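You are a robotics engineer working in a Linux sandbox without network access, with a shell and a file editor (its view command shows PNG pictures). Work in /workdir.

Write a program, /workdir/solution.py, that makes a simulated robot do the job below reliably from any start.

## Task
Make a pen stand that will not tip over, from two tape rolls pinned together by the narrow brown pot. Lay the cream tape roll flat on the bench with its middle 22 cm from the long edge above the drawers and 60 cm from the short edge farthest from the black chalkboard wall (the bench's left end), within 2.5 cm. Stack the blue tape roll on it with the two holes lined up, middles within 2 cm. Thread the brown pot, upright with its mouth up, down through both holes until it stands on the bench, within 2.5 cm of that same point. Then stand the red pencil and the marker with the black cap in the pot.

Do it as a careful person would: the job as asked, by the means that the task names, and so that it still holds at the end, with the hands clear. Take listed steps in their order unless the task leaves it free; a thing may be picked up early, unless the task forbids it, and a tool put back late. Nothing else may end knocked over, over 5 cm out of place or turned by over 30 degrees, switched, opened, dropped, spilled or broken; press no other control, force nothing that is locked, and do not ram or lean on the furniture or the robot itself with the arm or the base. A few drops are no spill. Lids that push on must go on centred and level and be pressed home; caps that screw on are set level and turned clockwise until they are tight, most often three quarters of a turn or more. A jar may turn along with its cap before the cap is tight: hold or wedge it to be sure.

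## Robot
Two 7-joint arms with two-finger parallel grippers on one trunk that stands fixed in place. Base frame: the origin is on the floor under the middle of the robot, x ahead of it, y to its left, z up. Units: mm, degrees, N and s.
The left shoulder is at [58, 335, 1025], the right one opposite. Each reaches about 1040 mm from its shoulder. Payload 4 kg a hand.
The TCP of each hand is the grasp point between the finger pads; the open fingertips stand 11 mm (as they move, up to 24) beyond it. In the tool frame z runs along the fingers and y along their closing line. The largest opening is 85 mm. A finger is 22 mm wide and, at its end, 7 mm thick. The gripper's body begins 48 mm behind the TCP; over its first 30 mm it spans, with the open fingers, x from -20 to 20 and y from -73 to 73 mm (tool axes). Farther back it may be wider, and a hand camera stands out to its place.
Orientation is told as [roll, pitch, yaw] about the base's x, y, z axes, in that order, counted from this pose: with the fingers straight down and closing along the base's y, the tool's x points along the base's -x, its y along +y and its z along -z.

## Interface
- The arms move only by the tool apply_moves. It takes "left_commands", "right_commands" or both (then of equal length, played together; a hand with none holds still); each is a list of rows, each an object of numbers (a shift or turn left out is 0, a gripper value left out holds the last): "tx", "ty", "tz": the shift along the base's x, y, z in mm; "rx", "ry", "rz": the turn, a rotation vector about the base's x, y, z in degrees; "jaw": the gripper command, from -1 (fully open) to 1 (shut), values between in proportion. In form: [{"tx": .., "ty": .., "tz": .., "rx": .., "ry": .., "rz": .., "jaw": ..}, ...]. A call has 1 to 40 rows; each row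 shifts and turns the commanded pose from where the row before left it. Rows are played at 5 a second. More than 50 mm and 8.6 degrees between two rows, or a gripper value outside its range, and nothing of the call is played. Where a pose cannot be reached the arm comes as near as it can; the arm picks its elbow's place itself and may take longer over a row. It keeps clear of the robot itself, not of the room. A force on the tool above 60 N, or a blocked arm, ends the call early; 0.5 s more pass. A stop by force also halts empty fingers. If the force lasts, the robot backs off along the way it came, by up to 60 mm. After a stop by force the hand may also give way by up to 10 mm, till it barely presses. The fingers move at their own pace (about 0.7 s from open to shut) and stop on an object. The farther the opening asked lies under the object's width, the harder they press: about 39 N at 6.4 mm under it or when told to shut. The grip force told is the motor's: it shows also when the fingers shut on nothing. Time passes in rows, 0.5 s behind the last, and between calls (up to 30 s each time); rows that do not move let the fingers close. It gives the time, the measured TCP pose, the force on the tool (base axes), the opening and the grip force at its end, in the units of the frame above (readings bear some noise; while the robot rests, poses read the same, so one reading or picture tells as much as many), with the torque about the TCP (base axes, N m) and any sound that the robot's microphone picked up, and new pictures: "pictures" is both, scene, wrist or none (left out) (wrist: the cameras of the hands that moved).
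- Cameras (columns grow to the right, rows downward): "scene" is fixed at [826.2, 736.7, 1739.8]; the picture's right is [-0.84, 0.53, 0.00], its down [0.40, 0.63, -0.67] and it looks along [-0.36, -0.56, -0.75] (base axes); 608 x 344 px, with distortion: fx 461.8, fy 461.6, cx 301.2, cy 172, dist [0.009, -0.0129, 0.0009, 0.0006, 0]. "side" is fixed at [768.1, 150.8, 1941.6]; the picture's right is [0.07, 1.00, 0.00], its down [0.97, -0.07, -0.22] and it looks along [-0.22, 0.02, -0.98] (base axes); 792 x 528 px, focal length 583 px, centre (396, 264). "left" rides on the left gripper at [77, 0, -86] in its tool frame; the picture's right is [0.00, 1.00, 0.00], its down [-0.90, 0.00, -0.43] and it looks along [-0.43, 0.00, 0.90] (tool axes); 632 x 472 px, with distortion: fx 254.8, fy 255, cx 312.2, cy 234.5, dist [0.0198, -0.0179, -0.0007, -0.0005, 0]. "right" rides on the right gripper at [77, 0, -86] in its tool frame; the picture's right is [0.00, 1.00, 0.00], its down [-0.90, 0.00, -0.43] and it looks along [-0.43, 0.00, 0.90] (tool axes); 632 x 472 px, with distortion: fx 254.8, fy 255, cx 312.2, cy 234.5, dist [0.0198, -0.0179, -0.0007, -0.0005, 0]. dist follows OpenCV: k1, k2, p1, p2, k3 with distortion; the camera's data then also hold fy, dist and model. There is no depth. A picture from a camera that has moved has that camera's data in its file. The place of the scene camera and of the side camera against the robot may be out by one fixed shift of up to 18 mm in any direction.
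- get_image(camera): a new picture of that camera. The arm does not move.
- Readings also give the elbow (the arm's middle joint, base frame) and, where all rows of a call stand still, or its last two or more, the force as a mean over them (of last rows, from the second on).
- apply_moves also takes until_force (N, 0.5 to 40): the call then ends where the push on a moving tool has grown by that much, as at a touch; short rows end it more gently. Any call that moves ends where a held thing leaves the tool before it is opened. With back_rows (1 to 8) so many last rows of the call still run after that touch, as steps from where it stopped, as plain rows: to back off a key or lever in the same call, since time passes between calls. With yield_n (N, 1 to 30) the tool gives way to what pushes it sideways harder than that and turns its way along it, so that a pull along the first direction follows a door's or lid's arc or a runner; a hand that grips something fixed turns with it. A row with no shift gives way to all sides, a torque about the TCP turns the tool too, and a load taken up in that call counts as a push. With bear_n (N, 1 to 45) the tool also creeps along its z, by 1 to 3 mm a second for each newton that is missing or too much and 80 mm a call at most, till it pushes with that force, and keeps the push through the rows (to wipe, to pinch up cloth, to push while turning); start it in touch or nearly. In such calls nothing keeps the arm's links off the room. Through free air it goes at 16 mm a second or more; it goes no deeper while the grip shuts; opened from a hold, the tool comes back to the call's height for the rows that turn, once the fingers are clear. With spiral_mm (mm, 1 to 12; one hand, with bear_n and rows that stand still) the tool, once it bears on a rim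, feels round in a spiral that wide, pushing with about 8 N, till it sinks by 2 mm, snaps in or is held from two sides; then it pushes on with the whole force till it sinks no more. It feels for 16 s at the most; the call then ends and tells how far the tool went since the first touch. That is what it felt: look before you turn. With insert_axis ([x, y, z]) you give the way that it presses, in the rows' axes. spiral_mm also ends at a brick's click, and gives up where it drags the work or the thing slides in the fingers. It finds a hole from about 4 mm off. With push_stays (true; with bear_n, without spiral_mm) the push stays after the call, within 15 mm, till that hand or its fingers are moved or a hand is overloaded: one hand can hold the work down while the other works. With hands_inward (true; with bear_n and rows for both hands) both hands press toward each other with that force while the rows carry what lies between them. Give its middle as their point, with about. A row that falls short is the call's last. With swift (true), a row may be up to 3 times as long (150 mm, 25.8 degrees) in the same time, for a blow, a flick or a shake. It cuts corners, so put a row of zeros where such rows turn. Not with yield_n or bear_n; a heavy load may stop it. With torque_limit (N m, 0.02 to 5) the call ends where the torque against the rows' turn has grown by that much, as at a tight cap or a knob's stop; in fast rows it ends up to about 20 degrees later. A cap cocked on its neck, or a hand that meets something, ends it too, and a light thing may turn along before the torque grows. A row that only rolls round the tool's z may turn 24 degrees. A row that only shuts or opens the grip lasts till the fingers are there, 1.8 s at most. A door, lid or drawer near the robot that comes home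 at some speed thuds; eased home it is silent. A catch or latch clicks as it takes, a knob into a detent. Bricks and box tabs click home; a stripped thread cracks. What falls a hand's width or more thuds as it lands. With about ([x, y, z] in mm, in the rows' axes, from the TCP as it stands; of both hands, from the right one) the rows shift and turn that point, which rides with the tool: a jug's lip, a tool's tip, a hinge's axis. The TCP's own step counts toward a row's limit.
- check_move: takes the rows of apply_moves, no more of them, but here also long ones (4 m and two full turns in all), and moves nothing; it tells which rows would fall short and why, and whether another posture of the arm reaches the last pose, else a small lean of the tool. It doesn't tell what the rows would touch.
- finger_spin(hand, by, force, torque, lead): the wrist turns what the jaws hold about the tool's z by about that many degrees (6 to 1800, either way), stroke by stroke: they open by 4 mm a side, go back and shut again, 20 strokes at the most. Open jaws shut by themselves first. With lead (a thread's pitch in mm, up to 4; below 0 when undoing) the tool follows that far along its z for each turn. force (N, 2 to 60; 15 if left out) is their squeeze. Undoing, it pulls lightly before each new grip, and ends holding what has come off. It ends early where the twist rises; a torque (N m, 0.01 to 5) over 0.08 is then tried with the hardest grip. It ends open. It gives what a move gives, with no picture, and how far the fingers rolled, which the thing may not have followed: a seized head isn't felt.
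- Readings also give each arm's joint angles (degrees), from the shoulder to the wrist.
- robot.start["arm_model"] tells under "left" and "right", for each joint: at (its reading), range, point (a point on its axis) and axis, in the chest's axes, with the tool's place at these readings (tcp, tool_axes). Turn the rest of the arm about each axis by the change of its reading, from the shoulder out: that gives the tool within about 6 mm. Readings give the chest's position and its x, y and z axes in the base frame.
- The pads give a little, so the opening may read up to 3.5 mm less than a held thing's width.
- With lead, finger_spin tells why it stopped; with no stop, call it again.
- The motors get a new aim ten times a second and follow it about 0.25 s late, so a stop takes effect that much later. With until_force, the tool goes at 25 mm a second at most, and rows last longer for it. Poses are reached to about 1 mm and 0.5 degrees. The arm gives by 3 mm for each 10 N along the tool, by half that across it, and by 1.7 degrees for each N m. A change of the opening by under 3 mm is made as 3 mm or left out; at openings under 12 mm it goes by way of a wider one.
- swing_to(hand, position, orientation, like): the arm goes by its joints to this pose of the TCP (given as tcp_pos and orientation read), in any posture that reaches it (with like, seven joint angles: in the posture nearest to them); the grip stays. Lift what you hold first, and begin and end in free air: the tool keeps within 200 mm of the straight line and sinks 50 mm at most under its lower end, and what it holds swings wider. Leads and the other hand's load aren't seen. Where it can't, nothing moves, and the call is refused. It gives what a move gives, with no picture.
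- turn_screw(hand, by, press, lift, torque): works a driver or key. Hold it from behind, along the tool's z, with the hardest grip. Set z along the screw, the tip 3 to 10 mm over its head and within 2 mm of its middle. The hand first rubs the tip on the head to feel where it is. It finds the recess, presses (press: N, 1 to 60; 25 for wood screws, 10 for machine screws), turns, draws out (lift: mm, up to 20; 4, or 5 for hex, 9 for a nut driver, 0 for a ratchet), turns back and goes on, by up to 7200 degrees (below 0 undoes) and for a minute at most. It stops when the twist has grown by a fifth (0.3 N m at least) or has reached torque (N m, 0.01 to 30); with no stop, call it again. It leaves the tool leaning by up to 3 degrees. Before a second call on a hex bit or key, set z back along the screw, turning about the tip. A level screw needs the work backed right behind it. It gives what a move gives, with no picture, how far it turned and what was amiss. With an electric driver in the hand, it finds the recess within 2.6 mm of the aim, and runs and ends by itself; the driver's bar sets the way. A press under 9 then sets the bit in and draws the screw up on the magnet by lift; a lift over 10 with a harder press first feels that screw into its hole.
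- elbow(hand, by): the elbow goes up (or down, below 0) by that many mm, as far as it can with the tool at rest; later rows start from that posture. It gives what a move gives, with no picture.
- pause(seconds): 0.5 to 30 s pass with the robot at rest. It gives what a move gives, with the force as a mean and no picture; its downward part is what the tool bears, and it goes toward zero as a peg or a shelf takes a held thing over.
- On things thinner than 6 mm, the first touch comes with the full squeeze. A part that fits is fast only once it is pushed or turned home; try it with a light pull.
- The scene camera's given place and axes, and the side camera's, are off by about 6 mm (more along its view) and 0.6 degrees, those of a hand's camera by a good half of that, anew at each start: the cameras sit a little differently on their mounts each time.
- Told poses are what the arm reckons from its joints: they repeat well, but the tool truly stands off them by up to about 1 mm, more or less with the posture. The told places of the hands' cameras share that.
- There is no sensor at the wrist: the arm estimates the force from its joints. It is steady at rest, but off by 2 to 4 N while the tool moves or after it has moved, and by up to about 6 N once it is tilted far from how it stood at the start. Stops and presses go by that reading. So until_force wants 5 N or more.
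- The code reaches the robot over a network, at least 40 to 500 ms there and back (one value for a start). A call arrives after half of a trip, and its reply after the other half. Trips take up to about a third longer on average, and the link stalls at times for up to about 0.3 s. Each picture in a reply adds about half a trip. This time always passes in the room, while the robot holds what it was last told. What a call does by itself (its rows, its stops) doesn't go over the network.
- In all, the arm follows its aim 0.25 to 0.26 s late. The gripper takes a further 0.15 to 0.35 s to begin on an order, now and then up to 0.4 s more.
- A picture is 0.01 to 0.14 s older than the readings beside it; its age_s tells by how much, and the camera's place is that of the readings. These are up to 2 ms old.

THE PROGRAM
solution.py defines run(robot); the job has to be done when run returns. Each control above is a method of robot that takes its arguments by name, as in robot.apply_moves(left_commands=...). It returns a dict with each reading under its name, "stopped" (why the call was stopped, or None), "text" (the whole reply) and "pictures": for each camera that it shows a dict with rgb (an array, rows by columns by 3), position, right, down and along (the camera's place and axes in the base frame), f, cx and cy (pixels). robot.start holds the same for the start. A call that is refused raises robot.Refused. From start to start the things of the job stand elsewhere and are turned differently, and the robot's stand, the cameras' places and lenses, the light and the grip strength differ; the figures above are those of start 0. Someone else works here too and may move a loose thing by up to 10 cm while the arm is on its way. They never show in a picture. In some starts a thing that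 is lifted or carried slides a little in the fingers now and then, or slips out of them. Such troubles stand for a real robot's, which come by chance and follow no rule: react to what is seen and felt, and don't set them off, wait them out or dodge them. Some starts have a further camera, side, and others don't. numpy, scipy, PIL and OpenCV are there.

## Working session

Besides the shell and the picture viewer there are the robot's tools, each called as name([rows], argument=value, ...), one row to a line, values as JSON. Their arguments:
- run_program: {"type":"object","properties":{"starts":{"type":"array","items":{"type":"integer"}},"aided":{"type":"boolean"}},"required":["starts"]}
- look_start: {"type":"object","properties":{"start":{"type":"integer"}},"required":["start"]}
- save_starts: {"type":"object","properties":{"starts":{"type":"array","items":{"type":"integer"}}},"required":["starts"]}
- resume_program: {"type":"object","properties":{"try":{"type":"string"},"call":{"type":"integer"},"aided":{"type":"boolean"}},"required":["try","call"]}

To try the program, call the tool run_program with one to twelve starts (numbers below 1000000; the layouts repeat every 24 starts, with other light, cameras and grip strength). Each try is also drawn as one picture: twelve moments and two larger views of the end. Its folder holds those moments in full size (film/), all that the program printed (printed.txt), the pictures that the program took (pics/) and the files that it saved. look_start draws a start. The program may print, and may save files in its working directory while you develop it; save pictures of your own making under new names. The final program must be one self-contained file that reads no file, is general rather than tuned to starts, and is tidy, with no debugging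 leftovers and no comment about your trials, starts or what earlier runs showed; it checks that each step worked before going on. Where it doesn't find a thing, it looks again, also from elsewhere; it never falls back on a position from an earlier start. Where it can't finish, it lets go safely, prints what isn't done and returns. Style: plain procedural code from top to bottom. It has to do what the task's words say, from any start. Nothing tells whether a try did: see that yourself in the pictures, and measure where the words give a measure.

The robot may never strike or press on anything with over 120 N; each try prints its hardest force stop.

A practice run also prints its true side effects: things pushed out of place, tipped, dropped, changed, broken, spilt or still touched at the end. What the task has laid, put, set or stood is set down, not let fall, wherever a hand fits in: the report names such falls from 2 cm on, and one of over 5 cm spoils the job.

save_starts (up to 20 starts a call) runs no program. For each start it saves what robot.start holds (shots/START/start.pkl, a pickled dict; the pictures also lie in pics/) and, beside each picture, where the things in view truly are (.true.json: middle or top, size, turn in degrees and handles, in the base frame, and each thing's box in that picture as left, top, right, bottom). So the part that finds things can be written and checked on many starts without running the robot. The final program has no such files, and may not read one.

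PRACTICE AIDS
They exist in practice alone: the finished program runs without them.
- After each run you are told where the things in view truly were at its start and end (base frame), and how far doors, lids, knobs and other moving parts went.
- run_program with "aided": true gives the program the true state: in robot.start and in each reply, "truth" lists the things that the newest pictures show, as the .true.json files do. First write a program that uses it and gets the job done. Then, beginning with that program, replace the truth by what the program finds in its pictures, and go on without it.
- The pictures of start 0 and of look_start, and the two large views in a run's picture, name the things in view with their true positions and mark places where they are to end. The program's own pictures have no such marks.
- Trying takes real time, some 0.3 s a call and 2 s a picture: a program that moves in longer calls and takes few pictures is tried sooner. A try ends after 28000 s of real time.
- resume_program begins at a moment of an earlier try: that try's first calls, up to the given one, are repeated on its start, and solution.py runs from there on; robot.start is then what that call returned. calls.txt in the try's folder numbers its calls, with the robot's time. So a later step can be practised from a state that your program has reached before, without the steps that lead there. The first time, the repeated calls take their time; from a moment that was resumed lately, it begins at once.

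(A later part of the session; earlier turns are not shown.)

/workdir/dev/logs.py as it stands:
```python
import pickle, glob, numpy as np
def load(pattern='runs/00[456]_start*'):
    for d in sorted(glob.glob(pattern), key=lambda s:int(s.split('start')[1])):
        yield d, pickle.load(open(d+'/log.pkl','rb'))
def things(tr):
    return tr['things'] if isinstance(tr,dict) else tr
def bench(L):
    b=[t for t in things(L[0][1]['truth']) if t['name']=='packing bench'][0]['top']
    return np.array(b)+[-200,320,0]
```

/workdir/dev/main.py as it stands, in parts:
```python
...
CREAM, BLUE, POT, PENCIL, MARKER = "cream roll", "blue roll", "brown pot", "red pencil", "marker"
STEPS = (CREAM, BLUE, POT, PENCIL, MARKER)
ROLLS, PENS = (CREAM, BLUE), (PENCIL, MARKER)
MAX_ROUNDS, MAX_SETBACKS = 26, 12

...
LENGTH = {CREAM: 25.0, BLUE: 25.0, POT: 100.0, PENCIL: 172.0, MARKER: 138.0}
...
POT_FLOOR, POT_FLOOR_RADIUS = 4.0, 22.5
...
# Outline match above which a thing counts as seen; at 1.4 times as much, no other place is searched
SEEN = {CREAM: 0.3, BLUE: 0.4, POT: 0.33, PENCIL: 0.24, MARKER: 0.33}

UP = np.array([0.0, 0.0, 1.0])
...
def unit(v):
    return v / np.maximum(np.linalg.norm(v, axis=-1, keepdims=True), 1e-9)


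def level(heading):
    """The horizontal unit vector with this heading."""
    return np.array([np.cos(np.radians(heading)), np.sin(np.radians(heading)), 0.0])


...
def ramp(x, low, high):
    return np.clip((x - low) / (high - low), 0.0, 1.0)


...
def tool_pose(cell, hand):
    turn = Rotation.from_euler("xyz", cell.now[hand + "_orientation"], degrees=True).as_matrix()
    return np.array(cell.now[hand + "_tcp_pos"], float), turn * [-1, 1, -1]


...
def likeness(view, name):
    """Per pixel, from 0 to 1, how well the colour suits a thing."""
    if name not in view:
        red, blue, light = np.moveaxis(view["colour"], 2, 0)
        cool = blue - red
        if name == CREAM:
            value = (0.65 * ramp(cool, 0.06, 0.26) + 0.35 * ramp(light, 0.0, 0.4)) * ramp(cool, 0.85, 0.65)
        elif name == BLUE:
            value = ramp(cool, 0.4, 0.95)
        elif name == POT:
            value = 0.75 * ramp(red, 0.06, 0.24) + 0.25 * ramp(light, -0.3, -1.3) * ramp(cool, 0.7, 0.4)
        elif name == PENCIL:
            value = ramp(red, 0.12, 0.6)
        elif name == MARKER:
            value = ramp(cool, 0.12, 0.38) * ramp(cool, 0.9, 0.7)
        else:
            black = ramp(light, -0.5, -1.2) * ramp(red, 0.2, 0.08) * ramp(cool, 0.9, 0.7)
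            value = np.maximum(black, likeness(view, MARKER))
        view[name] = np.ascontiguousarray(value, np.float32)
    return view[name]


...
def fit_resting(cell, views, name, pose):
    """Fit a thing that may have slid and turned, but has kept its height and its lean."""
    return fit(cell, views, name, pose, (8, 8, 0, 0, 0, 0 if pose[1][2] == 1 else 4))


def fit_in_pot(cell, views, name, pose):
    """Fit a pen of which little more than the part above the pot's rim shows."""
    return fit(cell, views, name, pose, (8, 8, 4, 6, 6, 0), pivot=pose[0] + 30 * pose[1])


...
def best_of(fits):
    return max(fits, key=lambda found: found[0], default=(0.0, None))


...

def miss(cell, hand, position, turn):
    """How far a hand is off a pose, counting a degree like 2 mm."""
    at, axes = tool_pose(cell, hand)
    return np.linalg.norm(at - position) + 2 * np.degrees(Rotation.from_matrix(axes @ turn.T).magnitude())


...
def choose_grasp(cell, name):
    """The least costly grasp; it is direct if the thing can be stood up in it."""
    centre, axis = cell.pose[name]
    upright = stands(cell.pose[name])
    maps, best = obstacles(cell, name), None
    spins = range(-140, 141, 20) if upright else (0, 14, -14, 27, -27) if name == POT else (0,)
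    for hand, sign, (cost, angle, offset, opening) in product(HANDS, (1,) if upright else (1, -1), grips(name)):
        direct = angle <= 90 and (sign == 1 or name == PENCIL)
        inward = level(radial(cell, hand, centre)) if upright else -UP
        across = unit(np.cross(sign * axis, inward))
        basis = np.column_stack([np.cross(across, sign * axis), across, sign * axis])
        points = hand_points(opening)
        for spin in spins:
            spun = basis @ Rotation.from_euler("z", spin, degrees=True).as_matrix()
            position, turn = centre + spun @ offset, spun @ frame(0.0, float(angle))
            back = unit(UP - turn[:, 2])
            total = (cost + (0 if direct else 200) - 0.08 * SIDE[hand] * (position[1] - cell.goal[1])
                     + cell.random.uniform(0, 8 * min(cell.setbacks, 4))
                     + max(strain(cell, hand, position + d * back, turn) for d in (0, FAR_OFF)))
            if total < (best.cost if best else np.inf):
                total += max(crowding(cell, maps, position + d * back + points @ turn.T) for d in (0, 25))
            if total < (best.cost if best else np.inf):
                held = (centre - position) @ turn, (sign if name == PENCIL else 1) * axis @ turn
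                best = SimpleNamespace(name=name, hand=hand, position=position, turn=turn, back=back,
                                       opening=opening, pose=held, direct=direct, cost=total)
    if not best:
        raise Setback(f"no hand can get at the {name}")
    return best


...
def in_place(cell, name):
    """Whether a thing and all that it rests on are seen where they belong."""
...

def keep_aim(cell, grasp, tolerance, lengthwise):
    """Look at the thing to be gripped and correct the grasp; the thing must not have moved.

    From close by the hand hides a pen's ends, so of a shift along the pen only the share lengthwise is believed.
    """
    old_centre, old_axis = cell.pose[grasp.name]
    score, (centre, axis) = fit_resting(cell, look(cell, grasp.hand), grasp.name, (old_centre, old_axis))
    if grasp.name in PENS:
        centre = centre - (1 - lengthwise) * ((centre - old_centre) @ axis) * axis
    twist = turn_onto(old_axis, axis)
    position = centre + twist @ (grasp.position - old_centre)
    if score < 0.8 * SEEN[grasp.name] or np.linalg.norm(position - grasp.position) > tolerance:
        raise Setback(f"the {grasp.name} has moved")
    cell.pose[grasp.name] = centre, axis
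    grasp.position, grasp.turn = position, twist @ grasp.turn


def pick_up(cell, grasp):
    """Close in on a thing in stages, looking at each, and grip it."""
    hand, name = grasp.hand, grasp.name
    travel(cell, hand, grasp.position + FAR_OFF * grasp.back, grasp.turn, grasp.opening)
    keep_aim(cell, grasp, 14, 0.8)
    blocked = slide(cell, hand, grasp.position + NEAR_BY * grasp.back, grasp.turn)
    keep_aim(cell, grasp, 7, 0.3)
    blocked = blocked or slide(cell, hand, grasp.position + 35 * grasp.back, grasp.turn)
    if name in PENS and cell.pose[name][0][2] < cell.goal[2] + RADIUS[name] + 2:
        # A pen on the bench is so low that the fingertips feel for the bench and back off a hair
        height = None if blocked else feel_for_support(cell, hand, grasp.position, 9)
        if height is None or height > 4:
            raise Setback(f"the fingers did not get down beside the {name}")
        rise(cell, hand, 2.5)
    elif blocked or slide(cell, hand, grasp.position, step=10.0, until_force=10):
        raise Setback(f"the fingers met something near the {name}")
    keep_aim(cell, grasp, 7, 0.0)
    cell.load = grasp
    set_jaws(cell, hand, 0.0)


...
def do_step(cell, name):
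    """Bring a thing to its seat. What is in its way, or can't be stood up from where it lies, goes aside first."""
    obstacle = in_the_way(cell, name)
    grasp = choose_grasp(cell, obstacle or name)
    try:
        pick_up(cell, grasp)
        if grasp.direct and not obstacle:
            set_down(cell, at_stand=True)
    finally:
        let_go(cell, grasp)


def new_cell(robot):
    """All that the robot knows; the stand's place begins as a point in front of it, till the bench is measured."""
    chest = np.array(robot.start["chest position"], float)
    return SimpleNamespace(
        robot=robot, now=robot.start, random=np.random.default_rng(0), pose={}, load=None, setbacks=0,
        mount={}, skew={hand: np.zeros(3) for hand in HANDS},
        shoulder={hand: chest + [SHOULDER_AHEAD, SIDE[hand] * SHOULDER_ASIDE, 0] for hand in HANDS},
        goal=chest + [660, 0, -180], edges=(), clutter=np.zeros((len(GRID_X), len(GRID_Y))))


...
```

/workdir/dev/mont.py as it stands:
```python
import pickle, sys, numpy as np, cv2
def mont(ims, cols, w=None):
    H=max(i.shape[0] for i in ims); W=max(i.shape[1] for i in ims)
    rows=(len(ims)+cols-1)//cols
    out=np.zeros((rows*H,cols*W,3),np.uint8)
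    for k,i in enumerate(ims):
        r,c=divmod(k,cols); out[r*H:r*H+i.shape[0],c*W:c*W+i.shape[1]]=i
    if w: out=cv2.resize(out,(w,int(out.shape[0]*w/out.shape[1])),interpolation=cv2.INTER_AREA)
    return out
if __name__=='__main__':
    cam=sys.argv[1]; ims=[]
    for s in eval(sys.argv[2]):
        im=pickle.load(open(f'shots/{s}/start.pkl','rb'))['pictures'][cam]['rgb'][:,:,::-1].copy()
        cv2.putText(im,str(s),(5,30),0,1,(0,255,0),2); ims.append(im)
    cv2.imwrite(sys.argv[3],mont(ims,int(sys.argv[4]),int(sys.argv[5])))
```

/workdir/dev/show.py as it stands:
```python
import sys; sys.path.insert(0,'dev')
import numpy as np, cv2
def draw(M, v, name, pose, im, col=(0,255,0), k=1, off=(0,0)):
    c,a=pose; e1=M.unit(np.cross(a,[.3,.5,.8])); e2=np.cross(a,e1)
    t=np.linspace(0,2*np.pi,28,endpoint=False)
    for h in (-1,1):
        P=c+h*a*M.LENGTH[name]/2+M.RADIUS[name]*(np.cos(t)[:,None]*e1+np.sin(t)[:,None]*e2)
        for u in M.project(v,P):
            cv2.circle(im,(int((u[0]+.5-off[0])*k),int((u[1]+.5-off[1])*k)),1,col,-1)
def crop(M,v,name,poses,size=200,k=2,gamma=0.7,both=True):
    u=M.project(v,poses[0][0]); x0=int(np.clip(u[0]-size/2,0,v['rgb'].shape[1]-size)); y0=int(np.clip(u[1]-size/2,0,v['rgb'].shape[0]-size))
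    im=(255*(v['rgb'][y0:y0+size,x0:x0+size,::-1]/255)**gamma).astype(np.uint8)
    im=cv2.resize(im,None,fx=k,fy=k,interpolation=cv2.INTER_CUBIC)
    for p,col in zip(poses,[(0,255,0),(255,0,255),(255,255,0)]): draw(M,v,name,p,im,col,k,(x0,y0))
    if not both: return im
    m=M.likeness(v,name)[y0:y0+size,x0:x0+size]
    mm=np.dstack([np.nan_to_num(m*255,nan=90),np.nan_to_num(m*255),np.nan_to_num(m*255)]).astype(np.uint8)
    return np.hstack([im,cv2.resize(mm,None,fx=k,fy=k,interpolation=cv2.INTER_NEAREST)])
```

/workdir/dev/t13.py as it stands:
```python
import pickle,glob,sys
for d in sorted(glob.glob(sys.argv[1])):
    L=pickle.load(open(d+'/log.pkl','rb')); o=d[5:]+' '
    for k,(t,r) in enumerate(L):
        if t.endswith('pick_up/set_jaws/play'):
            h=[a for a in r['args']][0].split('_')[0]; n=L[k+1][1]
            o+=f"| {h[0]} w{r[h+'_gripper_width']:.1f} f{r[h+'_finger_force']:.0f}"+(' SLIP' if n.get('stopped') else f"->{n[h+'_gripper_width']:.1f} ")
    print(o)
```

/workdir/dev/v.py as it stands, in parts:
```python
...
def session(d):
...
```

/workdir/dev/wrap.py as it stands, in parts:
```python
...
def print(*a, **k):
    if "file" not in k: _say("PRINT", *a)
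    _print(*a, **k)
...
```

View /workdir/dev/o.png

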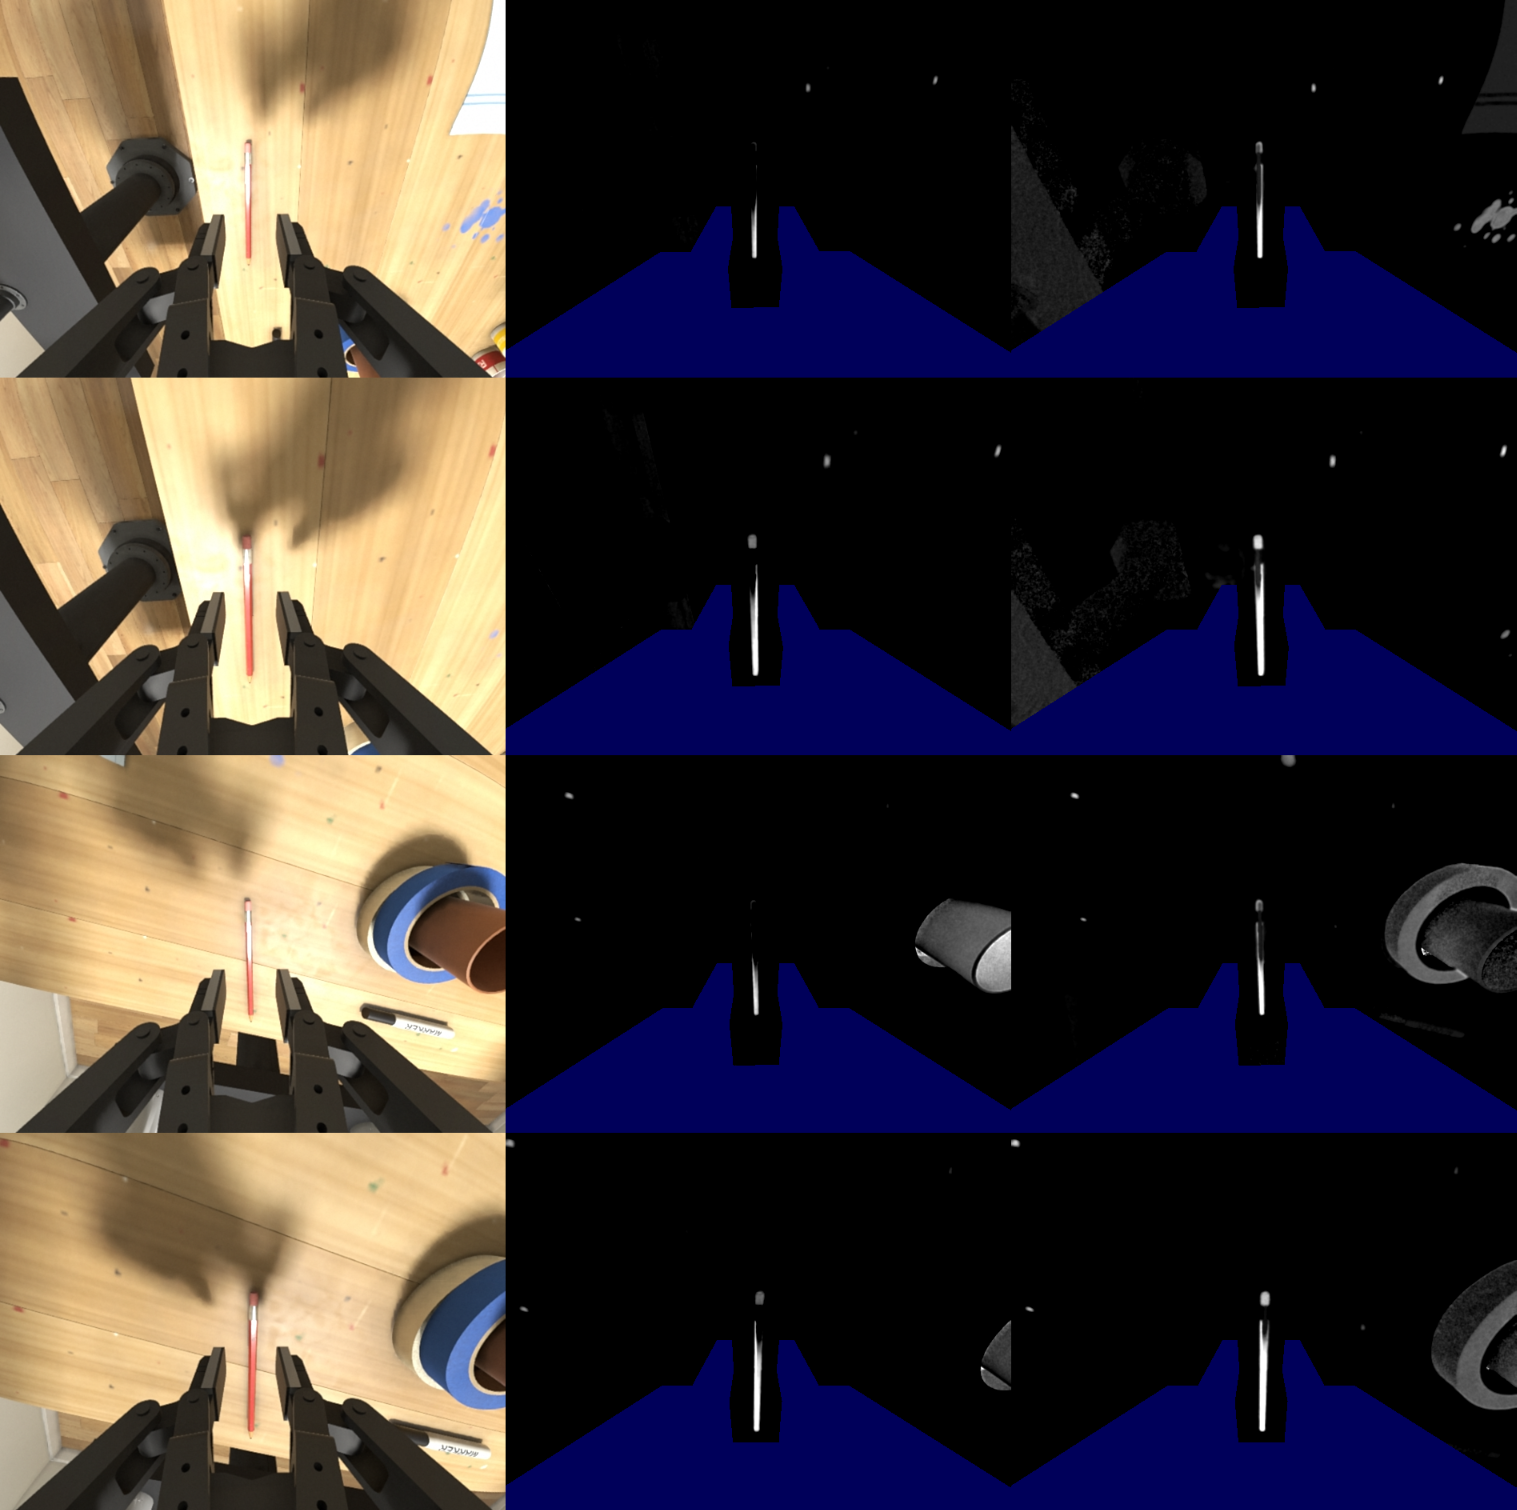

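```bash
cd /workdir && cat > dev/t15.py <<'E'
import os; os.environ['OMP_NUM_THREADS']='1'; os.environ['OPENBLAS_NUM_THREADS']='1'
from v import *
import glob,re, multiprocessing as mp
cv2.setNumThreads(1)
def vec(s): return np.array(s.split(),float)
def alts(v):
    red,blue,light=np.moveaxis(v['colour'],2,0); cool=blue-red
    return [ramp(red,0.12,0.6), ramp(red+blue,0.12,0.6)*ramp(cool,0.85,0.65),
            ramp(red+blue,0.1,0.45)*ramp(cool,0.85,0.65),
            ramp(red+0.75*blue,0.08,0.45)*ramp(cool,0.85,0.65)]
def job(d):
    L,cell,view=session(d); out=[]; seen=0
    for l in open(d+'/dbg.txt'):
        if 'GRASP' in l: stage=0
        if 'keep_aim red pencil' in l and 'err' in l:
            stage+=1; seen+=1
            if seen>6: break
            k=int(l.split()[0]); b=re.findall(r'\[([^\]]*)\]',l)
            c,a,mv,err=map(vec,b[:4]); true=c-err; a=unit(a)
            v=view(k); s=f'{d[5:]} st{stage} '
            for m in alts(v):
                v[PENCIL]=np.ascontiguousarray(m,np.float32)
                sc,(cc,aa)=fit_resting(cell,[v],PENCIL,(c-mv,a))
                s+=f'| {sc:.2f} al{(cc-true)@aa:+5.1f} ac{(cc-true)@np.cross(UP,aa):+4.1f} '
            out.append(s)
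    return '\n'.join(out)
if __name__=='__main__':
    with mp.Pool(2) as p:
        for o in p.imap(job,sorted(glob.glob('runs/01[234]_start*'))): print(o,flush=True)
E
python dev/t15.py
```

```text
012_start12 st1 | 0.80 al +4.5 ac+1.8 | 0.85 al +5.1 ac+2.0 | 0.84 al +5.2 ac+2.0 | 0.84 al +5.3 ac+2.1 
012_start12 st2 | 0.83 al +3.9 ac+1.8 | 0.85 al +5.0 ac+2.0 | 0.85 al +4.7 ac+2.1 | 0.85 al +5.1 ac+1.8 
012_start12 st3 | 0.80 al +1.8 ac+1.5 | 0.82 al +4.7 ac+1.6 | 0.83 al +5.2 ac+1.0 | 0.82 al +5.2 ac+1.4 
012_start16 st1 | 0.86 al +3.9 ac+0.9 | 0.86 al +4.4 ac+0.3 | 0.86 al +4.9 ac+0.7 | 0.86 al +4.6 ac+0.5 
012_start16 st2 | 0.86 al +3.8 ac+0.6 | 0.86 al +3.8 ac+0.6 | 0.86 al +4.5 ac+0.7 | 0.86 al +4.5 ac+0.6 
012_start16 st3 | 0.83 al +3.2 ac-0.3 | 0.83 al +3.2 ac-0.3 | 0.83 al +3.8 ac+0.6 | 0.83 al +3.6 ac+0.2 
012_start17 st1 | 0.45 al -8.6 ac-2.2 | 0.61 al -8.7 ac-2.1 | 0.63 al -9.0 ac-2.1 | 0.60 al -9.5 ac-2.3 
012_start17 st2 | 0.75 al-30.2 ac-1.3 | 0.80 al-22.1 ac-1.2 | 0.81 al-19.4 ac-1.1 | 0.80 al-20.9 ac-1.4 
012_start17 st3 | 0.74 al -7.6 ac-0.9 | 0.81 al -9.4 ac-0.5 | 0.81 al -9.6 ac-0.5 | 0.81 al -9.6 ac-0.8 
012_start17 st1 | 0.71 al -7.6 ac-1.6 | 0.85 al -6.6 ac-1.5 | 0.85 al -5.8 ac-1.2 | 0.86 al -5.9 ac-1.2 
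012_start17 st2 | 0.77 al -7.8 ac-1.2 | 0.86 al -6.9 ac-1.0 | 0.86 al -7.8 ac-0.8 | 0.86 al -6.5 ac-0.7 
012_start17 st3 | 0.74 al -8.0 ac-1.0 | 0.81 al -7.6 ac-0.7 | 0.80 al -6.9 ac-0.5 | 0.81 al -7.2 ac-1.1 
012_start7 st1 | 0.86 al +6.0 ac+1.1 | 0.86 al +6.0 ac+0.8 | 0.86 al +5.0 ac+1.1 | 0.86 al +5.3 ac+0.4 
012_start7 st2 | 0.86 al +6.2 ac+0.8 | 0.86 al +5.9 ac+0.6 | 0.86 al +5.1 ac+0.7 | 0.86 al +5.3 ac+1.1 
012_start7 st3 | 0.64 al +7.6 ac+1.1 | 0.72 al +6.5 ac+0.7 | 0.79 al +6.2 ac+0.5 | 0.77 al +6.2 ac+0.5 
013_start16 st1 | 0.86 al +4.1 ac+0.5 | 0.86 al +4.1 ac+0.1 | 0.86 al +4.6 ac+0.3 | 0.86 al +4.5 ac+0.3 
013_start16 st2 | 0.86 al +3.8 ac+0.3 | 0.86 al +3.7 ac+0.0 | 0.86 al +4.5 ac+0.3 | 0.86 al +4.5 ac+0.2 
013_start16 st3 | 0.82 al +2.9 ac-0.2 | 0.83 al +3.2 ac-0.6 | 0.83 al +3.5 ac+0.7 | 0.83 al +3.5 ac+0.6 
013_start17 st1 | 0.45 al -8.0 ac-1.8 | 0.61 al -8.0 ac-1.5 | 0.64 al -8.6 ac-1.5 | 0.61 al -8.9 ac-1.6 
013_start17 st2 | 0.75 al-28.2 ac-1.0 | 0.79 al-14.6 ac-1.2 | 0.80 al -9.9 ac-1.4 | 0.79 al -9.6 ac-1.3 
013_start17 st3 | 0.72 al -7.2 ac-0.5 | 0.81 al -7.5 ac-0.3 | 0.81 al -7.6 ac-0.4 | 0.81 al -7.6 ac-0.4 
013_start19 st1 | 0.86 al -3.5 ac-0.5 | 0.86 al -4.0 ac-0.3 | 0.86 al -4.7 ac-0.4 | 0.86 al -4.1 ac-0.7 
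013_start19 st2 | 0.85 al -3.4 ac-0.5 | 0.86 al -3.7 ac-0.6 | 0.86 al -3.8 ac-0.5 | 0.86 al -4.2 ac-0.5 
013_start19 st3 | 0.76 al -3.3 ac-0.5 | 0.82 al -3.5 ac+0.1 | 0.82 al -3.6 ac-0.1 | 0.82 al -3.7 ac+0.1 
014_start20 st1 | 0.85 al +5.2 ac-0.5 | 0.85 al +5.1 ac-0.9 | 0.85 al +6.3 ac-1.0 | 0.84 al +6.2 ac-1.1 
014_start20 st2 | 0.85 al +4.9 ac-0.3 | 0.85 al +5.4 ac-0.5 | 0.84 al +5.9 ac-1.2 | 0.85 al +5.5 ac-1.1 
014_start20 st3 | 0.77 al+20.1 ac+0.3 | 0.77 al +7.1 ac-0.3 | 0.80 al +7.8 ac-0.4 | 0.79 al +7.6 ac+0.1 
014_start21 st1 | 0.50 al -7.0 ac-2.0 | 0.66 al -7.0 ac-1.8 | 0.68 al -7.2 ac-2.0 | 0.67 al -7.8 ac-2.2 
014_start21 st2 | 0.74 al-13.4 ac-2.1 | 0.84 al -7.5 ac-1.9 | 0.86 al -7.9 ac-1.5 | 0.85 al -7.9 ac-1.9 
014_start21 st3 | 0.77 al -7.2 ac-1.5 | 0.81 al -7.1 ac-1.1 | 0.81 al -7.1 ac-1.0 | 0.81 al -7.2 ac-1.3 
014_start22 st1 | 0.86 al +3.8 ac-0.1 | 0.86 al +3.5 ac-0.5 | 0.86 al +2.8 ac-0.5 | 0.86 al +4.8 ac-0.3 
014_start22 st2 | 0.86 al +3.4 ac-0.1 | 0.86 al +4.4 ac-0.2 | 0.86 al +4.5 ac-1.0 | 0.86 al +3.6 ac-0.2 
014_start22 st3 | 0.80 al +2.9 ac+0.1 | 0.81 al +3.5 ac-0.1 | 0.81 al +4.8 ac+0.0 | 0.81 al +4.4 ac-0.2 
014_start23 st1 | 0.42 al -5.3 ac-2.0 | 0.59 al -5.3 ac-1.6 | 0.58 al -5.5 ac-2.2 | 0.59 al -7.1 ac-2.0 
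014_start23 st2 | 0.68 al-31.2 ac-1.8 | 0.76 al-24.5 ac-1.3 | 0.72 al -7.8 ac-2.1 | 0.72 al -8.2 ac-2.2 
014_start23 st1 | 0.42 al -5.6 ac-2.0 | 0.59 al -5.0 ac-1.7 | 0.64 al -4.5 ac-1.4 | 0.60 al -4.0 ac-1.9 
014_start23 st2 | 0.63 al -7.0 ac-1.5 | 0.71 al -7.3 ac-1.9 | 0.71 al -7.4 ac-1.8 | 0.72 al -8.5 ac-1.8 
014_start23 st3 | 0.69 al-13.0 ac-1.0 | 0.80 al -9.9 ac-0.8 | 0.81 al -6.8 ac-0.6 | 0.81 al -6.5 ac-1.5 
014_start24 st1 | 0.31 al-10.3 ac-2.5 | 0.52 al-10.1 ac-2.5 | 0.59 al-10.3 ac-2.7 | 0.55 al-10.6 ac-2.9 
014_start24 st2 | 0.63 al-35.9 ac-2.4 | 0.71 al-11.5 ac-2.2 | 0.73 al-10.8 ac-2.2 | 0.72 al-11.3 ac-2.0 
014_start24 st1 | 0.33 al -9.1 ac-3.2 | 0.55 al -9.7 ac-2.8 | 0.63 al -9.6 ac-2.8 | 0.58 al -9.9 ac-3.0 
014_start24 st2 | 0.62 al-32.2 ac-2.2 | 0.72 al-11.7 ac-2.2 | 0.74 al-12.2 ac-2.2 | 0.72 al-11.7 ac-2.5 
014_start24 st1 | 0.33 al -9.8 ac-3.1 | 0.57 al -9.5 ac-2.6 | 0.66 al-10.2 ac-2.7 | 0.62 al-10.0 ac-2.8 
014_start24 st2 | 0.61 al-35.5 ac-2.8 | 0.69 al-11.4 ac-2.5 | 0.73 al-12.0 ac-2.5 | 0.70 al-11.7 ac-2.7 
014_start25 st1 | 0.83 al +3.4 ac-0.1 | 0.86 al +4.4 ac-0.2 | 0.83 al +4.5 ac-0.2 | 0.86 al +4.7 ac-0.1 
014_start25 st2 | 0.86 al +2.1 ac+0.1 | 0.86 al +3.8 ac-0.1 | 0.84 al +3.9 ac-0.1 | 0.86 al +4.4 ac-0.3 
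014_start25 st3 | 0.81 al +2.7 ac+0.0 | 0.82 al +3.5 ac+0.5 | 0.81 al +4.0 ac+0.4 | 0.82 al +4.1 ac+0.1 
```

```bash
cd /workdir && python - <<'E'
import re
s=open('dev/main.py').read()
def rep(a,b):
    global s
    assert s.count(a)==1,a
    s=s.replace(a,b)
rep("            value = ramp(red, 0.12, 0.6)\n","            value = ramp(red + blue, 0.1, 0.45) * ramp(cool, 0.85, 0.65)\n")
rep("MAX_ROUNDS, MAX_SETBACKS = 26, 12","MAX_ROUNDS, MAX_SETBACKS = 32, 18")
rep("keep_aim(cell, grasp, 14, 0.8)","keep_aim(cell, grasp, 14, 0.5)")
rep("keep_aim(cell, grasp, 7, 0.3)","keep_aim(cell, grasp, 7)")
rep("keep_aim(cell, grasp, 7, 0.0)","keep_aim(cell, grasp, 7)")
rep("def keep_aim(cell, grasp, tolerance, lengthwise):","def keep_aim(cell, grasp, tolerance, lengthwise=0.0):")
rep("""                     + cell.random.uniform(0, 8 * min(cell.setbacks, 4))
""","""                     + 25 * sum(pose_gap(position, turn, *tried) < 40 for tried in cell.tried)
""")
rep('''def miss(cell, hand, position, turn):
    """How far a hand is off a pose, counting a degree like 2 mm."""
    at, axes = tool_pose(cell, hand)
    return np.linalg.norm(at - position) + 2 * np.degrees(Rotation.from_matrix(axes @ turn.T).magnitude())
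''','''def pose_gap(position, turn, other_position, other_turn):
    """How far two tool poses are apart, counting a degree like 2 mm."""
    angle = np.degrees(np.arccos(np.clip((np.sum(turn * other_turn) - 1) / 2, -1.0, 1.0)))
    return np.linalg.norm(position - other_position) + 2 * angle


def miss(cell, hand, position, turn):
    return pose_gap(position, turn, *tool_pose(cell, hand))
''')
rep('''    """The least costly grasp; it is direct if the thing can be stood up in it."""''','''    """The least costly grasp, unlike those already tried; it is direct if the thing can be stood up in it."""''')
rep('''    grasp = choose_grasp(cell, obstacle or name)
''','''    grasp = choose_grasp(cell, obstacle or name)
    cell.tried.append((grasp.position, grasp.turn))
''')
rep("pose={}, load=None, setbacks=0,\n        mount={},","pose={}, load=None, tried=[],\n        setbacks=0, mount={},")
open('dev/main.py','w').write(s)
E
python dev/t13.py 'runs/01[234]*'; python dev/t12.py
```

```text
012_start12 | l w19.2 f29->19.2 | r w19.7 f29->19.7 | r w59.1 f29->59.1 | l w7.6 f28->7.6 | r w15.7 f29->15.7 
012_start16 | l w17.2 f35->17.2 | r w18.0 f35->17.6 | r w58.8 f35->58.8 | l w7.2 f35->7.2 | r w15.6 f35->15.6 | r w15.6 f34->15.6 
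012_start17 | l w19.6 f44->19.6 | r w19.6 f44->19.6 | r w57.2 f43->57.2 | l w6.8 f43 SLIP| l w7.5 f44->7.5 | l w7.5 f44->7.5 | r w15.6 f44->15.6 
012_start7 | l w19.5 f24->20.1 | r w18.8 f24->17.5 | r w59.1 f23->59.1 | l w7.6 f24->7.6 | r w15.5 f24->15.5 | r w15.5 f24->15.5 
013_start16 | l w19.2 f35->19.2 | r w17.6 f34->17.6 | r w58.8 f34->58.8 | l w7.2 f35->7.2 | r w15.6 f35->15.6 
013_start17 | l w19.6 f44->19.6 | l w18.5 f44->17.9 | r w18.9 f44->18.9 | r w57.2 f44->57.2 | l w6.8 f43->6.8 | r w15.6 f44->15.6 
013_start19 | l w19.2 f20->19.2 | r w20.5 f20->20.5 | r w57.2 f20->57.2 | r w7.3 f20->7.3 | l w15.7 f20->15.7 
014_start20 | l w19.8 f36->20.1 | r w18.6 f36->18.2 | r w57.4 f36->57.4 | l w7.6 f36->7.6 | r w15.6 f36->15.6 
014_start21 | l w19.2 f21->19.2 | r w19.5 f22->19.5 | r w59.2 f22->59.2 | l w7.5 f22->7.5 | r w15.5 f22->15.5 
014_start22 | l w19.2 f43->19.2 | r w19.2 f43->19.2 | r w58.0 f43->58.0 | l w7.1 f43->7.1 | l w15.6 f43->15.6 
014_start23 | l w18.1 f26->18.1 | r w19.2 f27->19.2 | r w59.2 f27->59.2 | l w7.8 f27->7.8 | r w15.5 f27->15.5 
014_start24 | l w20.1 f27->16.3 | r w18.6 f27->18.2 | r w59.3 f26->59.3 | l w6.8 f26 SLIP| l w7.2 f26->7.2 | l w15.6 f26 SLIP
014_start25 | l w19.5 f42->19.5 | r w19.5 f41->19.5 | r w58.3 f42->58.3 | l w7.1 f42->7.1 | r w15.5 f42->15.5 
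start24 h+1 g0[-2.  4.] -----g[2. 6.] | blue 0.81 e5 f0.06| crea 0.45 e7 f0.10| brow 0.66 e5 f0.22| red  0.74 e5 f0.13| mark 0.62 e5 f0.27[370 390] 28s
start25 h+0 g0[-4.  2.] -----g[0. 2.] | blue 0.87 e1 f0.05| crea 0.53 e1 f0.18| brow 0.70 e2 f0.14| red  0.81 e5 f0.09| mark 0.73 e4 f0.26[130 560] 20s
start26 h+1 g0[0. 2.] -----g[0. 4.] | blue 0.89 e2 f0.06| crea 0.61 e2 f0.12| brow 0.72 e2 f0.20| red  0.82 e6 f0.09| mark 0.73 e5 f0.26[130 560] 28s
start27 h+0 g0[2. 2.] -----g[0. 2.] | blue 0.90 e2 f0.05| crea 0.57 e3 f0.17| brow 0.71 e3 f0.26[-240 -310]| red  0.85 e5 f0.09| mark 0.76 e3 f0.25[130 560] 21s
start28 h-2 g0[-2.  6.] -----g[2. 4.] | blue 0.91 e4 f0.06| crea 0.55 e4 f0.12| brow 0.69 e4 f0.15| red  0.76 e7 f0.08| mark 0.77 e5 f0.26[130 560] 26s
start29 h-5 g0[-2. 10.] -----g[0. 4.] | blue 0.88 e3 f0.09| crea 0.54 e3 f0.11| brow 0.66 e4 f0.20| red  0.77 e6 f0.15| mark 0.74 e5 f0.28[360 390] 27s
start30 h+2 g0[-2. -0.] -----g[-2.  2.] | blue 0.86 e2 f0.07| crea 0.59 e2 f0.10| brow 0.72 e3 f0.26[ 330 -170]| red  0.83 e4 f0.09| mark 0.72 e4 f0.24 22s
start31 h-0 g0[-2.  4.] -----g[0. 4.] | blue 0.89 e2 f0.06| crea 0.59 e2 f0.13| brow 0.74 e2 f0.16| red  0.89 e5 f0.10| mark 0.79 e5 f0.26[120 560] 20s
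start32 h+3 g0[-2. -2.] -----g[-0.  2.] | blue 0.87 e2 f0.05| crea 0.56 e1 f0.11| brow 0.69 e1 f0.16| red  0.86 e4 f0.07| mark 0.70 e4 f0.24 21s
start33 h+2 g0[-2. -2.] -----g[2. 2.] | blue 0.88 e3 f0.05| crea 0.58 e3 f0.16| brow 0.71 e4 f0.18| red  0.83 e5 f0.09| mark 0.71 e3 f0.23 24s
start34 h+3 g0[-0. -0.] -----g[2. 2.] | blue 0.88 e3 f0.06| crea 0.58 e3 f0.13| brow 0.74 e3 f0.19| red  0.79 e2 f0.07| mark 0.79 e4 f0.25[130 560] 22s
start35 h+3 g0[-2.  0.] -----g[-2.  4.] | blue 0.85 e1 f0.10| crea 0.47 e1 f0.11| brow 0.62 e1 f0.28[ 330 -170]| red  0.81 e6 f0.08| mark 0.60 e5 f0.30[350 410] 26s
start36 h+3 g0[-2. -0.] -----g[0. 4.] | blue 0.87 e3 f0.07| crea 0.60 e2 f0.14| brow 0.68 e2 f0.19| red  0.76 e6 f0.11| mark 0.74 e5 f0.25[120 560] 20s
start37 h+0 g0[-2.  4.] -----g[0. 2.] | blue 0.90 e2 f0.05| crea 0.60 e2 f0.11| brow 0.68 e3 f0.17| red  0.79 e4 f0.08| mark 0.75 e4 f0.24 29s
start38 h+2 g0[-4. -0.] -----g[-4.  2.] | blue 0.86 e0 f0.15| crea 0.58 e0 f0.10| brow 0.67 e1 f0.18| red  0.70 e3 f0.07| mark 0.73 e5 f0.27[350 420] 29s
start39 h-0 g0[-4.  2.] -----g[-2. -0.] | blue 0.89 e0 f0.06| crea 0.54 e1 f0.13| brow 0.64 e1 f0.19| red  0.84 e6 f0.10| mark 0.70 e4 f0.25[120 560] 29s
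start40 h+4 g0[ 0. -2.] -----g[0. 2.] | blue 0.89 e3 f0.13| crea 0.58 e3 f0.11| brow 0.71 e4 f0.28[ 330 -180]| red  0.87 e5 f0.20[ 380 -240]| mark 0.70 e4 f0.25[130 560] 30s
start41 h+1 g0[-2.  0.] -----g[-0.  2.] | blue 0.88 e2 f0.05| crea 0.60 e3 f0.14| brow 0.71 e3 f0.14| red  0.63 e4 f0.07| mark 0.72 e5 f0.26[130 560] 30s
start42 h-1 g0[-2.  4.] -----g[0. 4.] | blue 0.89 e2 f0.09| crea 0.60 e4 f0.11| brow 0.71 e4 f0.21| red  0.80 e3 f0.08| mark 0.69 e5 f0.30[360 410] 31s
start43 h-1 g0[-4.  4.] -----g[-2.  2.] | blue 0.89 e2 f0.07| crea 0.52 e1 f0.12| brow 0.61 e2 f0.29[ 330 -130]| red  0.88 e7 f0.20[ 360 -170]| mark 0.73 e4 f0.33[360 420] 19s
start44 h-2 g0[0. 8.] -----g[-0.  4.] | blue 0.89 e1 f0.06| crea 0.57 e2 f0.12| brow 0.71 e2 f0.12| red  0.77 e4 f0.08| mark 0.75 e5 f0.26[120 560] 20s
start45 h+3 g0[ 0. -4.] -----g[0. 2.] | blue 0.90 e1 f0.06| crea 0.60 e1 f0.10| brow 0.64 e2 f0.24| red  0.80 e1 f0.07| mark 0.74 e6 f0.25[130 560] 28s
start46 h-3 g0[-0. 12.] -----g[-2.  2.] | blue 0.89 e2 f0.05| crea 0.60 e1 f0.12| brow 0.70 e2 f0.16| red  0.87 e4 f0.09| mark 0.76 e5 f0.43[360 450] 23s
start47 h+3 g0[0. 5.] -----g[0. 3.] | blue 0.89 e3 f0.07| crea 0.55 e4 f0.14| brow 0.68 e4 f0.22| red  0.82 e4 f0.11| mark 0.70 e6 f0.25[130 560] 25s
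```

```bash
cd /workdir && cat > dev/t16.py <<'E'
import pickle,glob,sys,numpy as np
for d in sorted(glob.glob(sys.argv[1])):
    L=pickle.load(open(d+'/log.pkl','rb'))
    for k,(t,r) in enumerate(L):
        if k and t.endswith('pick_up/set_jaws/play'):
            h=[x[:-9] for x in r['args'] if x.endswith('_commands')][0]
            w=r[h+'_gripper_width']
            if w<12:
                prev=[x for tt,x in L[k-4:k] if 'left_tcp_pos' in x]
                nxt=[x for tt,x in L[k+1:k+3] if 'left_tcp_pos' in x]
                print(d[5:],h[0],'z',[round(x[h+'_tcp_pos'][2],1) for x in prev+[r]],'fz',[round(x[h+'_force'][2],1) for x in prev+[r]],'fxy',np.round(r[h+'_force'][:2],1),'w',[x[h+'_gripper_width'] for x in [r]+nxt],r[h+'_finger_force'],nxt[0]['stopped'], nxt[0][h+'_tcp_pos'] if nxt[0]['stopped'] else '')
E
python dev/t16.py 'runs/01[234]*'; python dev/t16.py 'runs/00[56]*'
```

```text
012_start12 l z [882.8, 873.6, 875.9, 876.0] fz [0.6, 0.5, 0.1, 0.2] fxy [-2.7  0. ] w [7.6, 7.6, 7.6] 28.0 None 
012_start16 l z [882.8, 873.4, 875.7, 875.7] fz [-0.1, 1.1, 0.6, 0.8] fxy [ 0.4 -0.4] w [7.2, 7.2, 7.2] 35.0 None 
012_start17 l z [882.7, 873.1, 875.3, 875.6] fz [1.1, 1.7, 0.5, 1.5] fxy [ 0.5 -1. ] w [6.8, 0.0, 32.0] 42.6 stopped in row 8 (left hand): the held thing left the tool; the commanded pose is now the measured one [538.7, 185.3, 932.4]
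012_start17 l z [882.4, 873.1, 875.6, 875.4] fz [0.1, 1.0, 0.1, 1.1] fxy [ 0.2 -0.7] w [7.5, 7.5, 7.5] 43.8 None 
012_start17 l z [882.3, 873.3, 875.5, 875.3] fz [1.1, 1.8, 0.6, 0.5] fxy [-0.9 -0.3] w [7.5, 7.5, 7.5] 43.5 None 
012_start7 l z [882.5, 873.5, 875.7, 875.7] fz [-1.6, -1.0, -1.8, -1.7] fxy [-0.4 -0.9] w [7.6, 7.6, 7.6] 23.5 None 
013_start16 l z [883.6, 873.3, 875.6, 875.5] fz [-1.1, 0.8, -1.7, -1.7] fxy [ 0.3 -1. ] w [7.2, 7.2, 7.2] 35.1 None 
013_start17 l z [882.4, 873.2, 875.1, 875.2] fz [1.1, 1.3, 0.6, 0.6] fxy [-0.8 -1.3] w [6.8, 6.8, 6.8] 43.4 None 
013_start19 r z [883.2, 873.3, 875.4, 875.3] fz [0.6, 1.4, -0.9, -1.0] fxy [ 0.5 -0.6] w [7.3, 7.3, 7.3] 19.8 None 
014_start20 l z [883.9, 873.7, 876.0, 875.7] fz [2.7, 0.6, -2.0, -2.0] fxy [-0.8  0.5] w [7.6, 7.6, 7.6] 36.4 None 
014_start21 l z [882.7, 873.5, 875.9, 875.9] fz [0.3, 0.7, -0.6, -0.6] fxy [ 0.3 -1.5] w [7.5, 7.5, 7.5] 21.9 None 
014_start22 l z [882.7, 873.4, 875.7, 875.9] fz [0.1, 0.3, -1.7, -1.7] fxy [-1.7  1.6] w [7.1, 7.1, 7.1] 42.8 None 
014_start23 l z [882.4, 873.9, 876.1, 876.1] fz [-0.9, 2.1, -0.1, -0.2] fxy [0.1 1.1] w [7.8, 7.8, 7.8] 26.9 None 
014_start24 l z [881.9, 873.3, 875.4, 875.6] fz [0.6, 2.0, -0.3, 0.7] fxy [-0.6 -1. ] w [6.8, 0.0, 31.9] 26.4 stopped in row 14 (left hand): the held thing left the tool; the commanded pose is now the measured one [629.1, 212.4, 983.3]
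014_start24 l z [882.1, 873.2, 875.6, 875.5] fz [0.3, 0.9, -0.2, -0.2] fxy [-0.3 -1.6] w [7.2, 7.2, 7.2] 26.5 None 
014_start25 l z [882.5, 873.1, 875.4, 875.4] fz [1.2, 2.5, 1.4, 0.4] fxy [-1.7 -1.4] w [7.1, 7.1, 7.1] 41.6 None 
```

```bash
cd /workdir && sed -i 's/rise(cell, hand, 2.5)/rise(cell, hand, 2.0)/' dev/main.py && cat > dev/t17.py <<'E'
import os; os.environ['OMP_NUM_THREADS']='1'; os.environ['OPENBLAS_NUM_THREADS']='1'
from v import *
import glob,re, multiprocessing as mp
cv2.setNumThreads(1)
def vec(s): return np.array(s.split(),float)
def job(d):
    L,cell,view=session(d)
    lines=[l for l in open(d+'/dbg.txt') if ' locate ' in l and 'MISSING' not in l]
    ks=sorted({int(l.split()[0]) for l in lines})
    out=d[5:]
    for k in ks:
        cell.pose={}
        for l in lines:
            if int(l.split()[0])<=k:
                n=[n for n in STEPS if f'locate {n} ' in l][0]; b=re.findall(r'\[([^\]]*)\]',l)
                cell.pose[n]=(vec(b[0]),unit(vec(b[1])))
        if not in_place(cell,POT): continue
        views=[view(k-1),view(k)]
        out+=' ||'
        for name in PENS:
            was=in_place(cell,name); known=cell.pose.pop(name,None)
            floor = cell.pose[POT][0] - (LENGTH[POT] / 2 - POT_FLOOR) * UP
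            leans = [UP] + [unit(UP + 0.25 * level(heading)) for heading in range(0, 360, 60)]
            guesses = [(floor + lean * LENGTH[name] / 2, lean) for lean in leans]
            score, pose = best_of(fit_in_pot(cell, views, name, guess) for guess in guesses)
            if known: cell.pose[name]=known
            out+=f' {name[0]}{"IN" if was else "--"} {score:.2f}'
    return out
if __name__=='__main__':
    with mp.Pool(2) as p:
        for o in p.imap(job,sorted(glob.glob(sys.argv[1]))): print(o[:400],flush=True)
E
python dev/t17.py 'runs/01[234]_start*'
```

```text
012_start12 || r-- 0.10 m-- 0.14 || rIN 0.81 m-- 0.12 || rIN 0.81 mIN 0.66
012_start16 || r-- 0.11 m-- 0.21 || rIN 0.80 m-- 0.17 || rIN 0.80 m-- 0.19 || rIN 0.79 mIN 0.58
012_start17 || r-- 0.14 m-- 0.16 || r-- 0.14 m-- 0.15 || r-- 0.13 m-- 0.15 || rIN 0.77 m-- 0.16 || rIN 0.77 mIN 0.65
012_start7 || r-- 0.13 m-- 0.11 || rIN 0.79 m-- 0.10 || rIN 0.79 m-- 0.11 || rIN 0.79 mIN 0.62
013_start16 || r-- 0.12 m-- 0.18 || rIN 0.77 m-- 0.13 || rIN 0.71 mIN 0.61
013_start17 || r-- 0.14 m-- 0.16 || rIN 0.76 m-- 0.17 || rIN 0.75 mIN 0.61
013_start19 || r-- 0.13 m-- 0.15 || rIN 0.78 m-- 0.15 || rIN 0.78 mIN 0.57
014_start20 || r-- 0.16 m-- 0.16 || rIN 0.77 m-- 0.17 || rIN 0.77 mIN 0.61
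014_start21 || r-- 0.16 m-- 0.20 || rIN 0.78 m-- 0.19 || rIN 0.77 mIN 0.64
014_start22 || r-- 0.12 m-- 0.17 || rIN 0.79 m-- 0.17 || rIN 0.77 mIN 0.66
014_start23 || r-- 0.11 m-- 0.13 || r-- 0.12 m-- 0.11 || rIN 0.79 m-- 0.12 || rIN 0.78 mIN 0.65
014_start24 || r-- 0.13 m-- 0.19 || r-- 0.12 m-- 0.14 || r-- 0.12 m-- 0.19 || r-- 0.11 m-- 0.20 || r-- 0.11 m-- 0.19 || r-- 0.12 m-- 0.19 || r-- 0.12 m-- 0.19 || r-- 0.12 m-- 0.19 || r-- 0.12 m-- 0.19 || r-- 0.12 m-- 0.19 || r-- 0.13 m-- 0.19 || r-- 0.12 m-- 0.19 || rIN 0.79 m-- 0.17 || rIN 0.80 m-- 0.19
014_start25 || r-- 0.15 m-- 0.15 || rIN 0.78 m-- 0.16 || rIN 0.77 mIN 0.64
```

```bash
cd /workdir && sed -i 's/PENCIL: 0.24, MARKER: 0.33}/PENCIL: 0.33, MARKER: 0.33}/' dev/main.py && grep -n "^SEEN" dev/main.py; sed -n 40,62p runs/006_start12/calls.txt | cut -c1-220; cat runs/006_start12/printed.txt | tail -20; cat dev/logs.py
```

```text
49:SEEN = {CREAM: 0.3, BLUE: 0.4, POT: 0.33, PENCIL: 0.33, MARKER: 0.33}
40 60.7 s apply_moves
41 62.3 s apply_moves
42 62.6 s get_image
43 65.4 s apply_moves
44 68.5 s apply_moves
45 68.8 s get_image
46 70.2 s apply_moves
47 70.4 s get_image
48 73.4 s apply_moves
49 75.4 s apply_moves
50 75.7 s get_image
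51 78.4 s apply_moves
52 78.6 s get_image
53 79.7 s apply_moves
54 83.3 s apply_moves
55 83.6 s get_image
56 83.9 s get_image
57 91.8 s apply_moves
58 93.5 s apply_moves
59 95.5 s apply_moves
60 97.2 s apply_moves
61 97.4 s get_image
62 100.3 s apply_moves
import pickle, glob, numpy as np
def load(pattern='runs/00[456]_start*'):
    for d in sorted(glob.glob(pattern), key=lambda s:int(s.split('start')[1])):
        yield d, pickle.load(open(d+'/log.pkl','rb'))
def things(tr):
    return tr['things'] if isinstance(tr,dict) else tr
def bench(L):
    b=[t for t in things(L[0][1]['truth']) if t['name']=='packing bench'][0]['top']
    return np.array(b)+[-200,320,0]
```

```bash
cd /workdir && ls runs/006_start12; cat runs/006_start12/dbg.txt | cut -c1-200 | sed -n 20,80p
```

```text
calls.txt
film
film.png
log.pkl
out.txt
pics
printed.txt
solution.pycat: runs/006_start12/dbg.txt: No such file or directory
```

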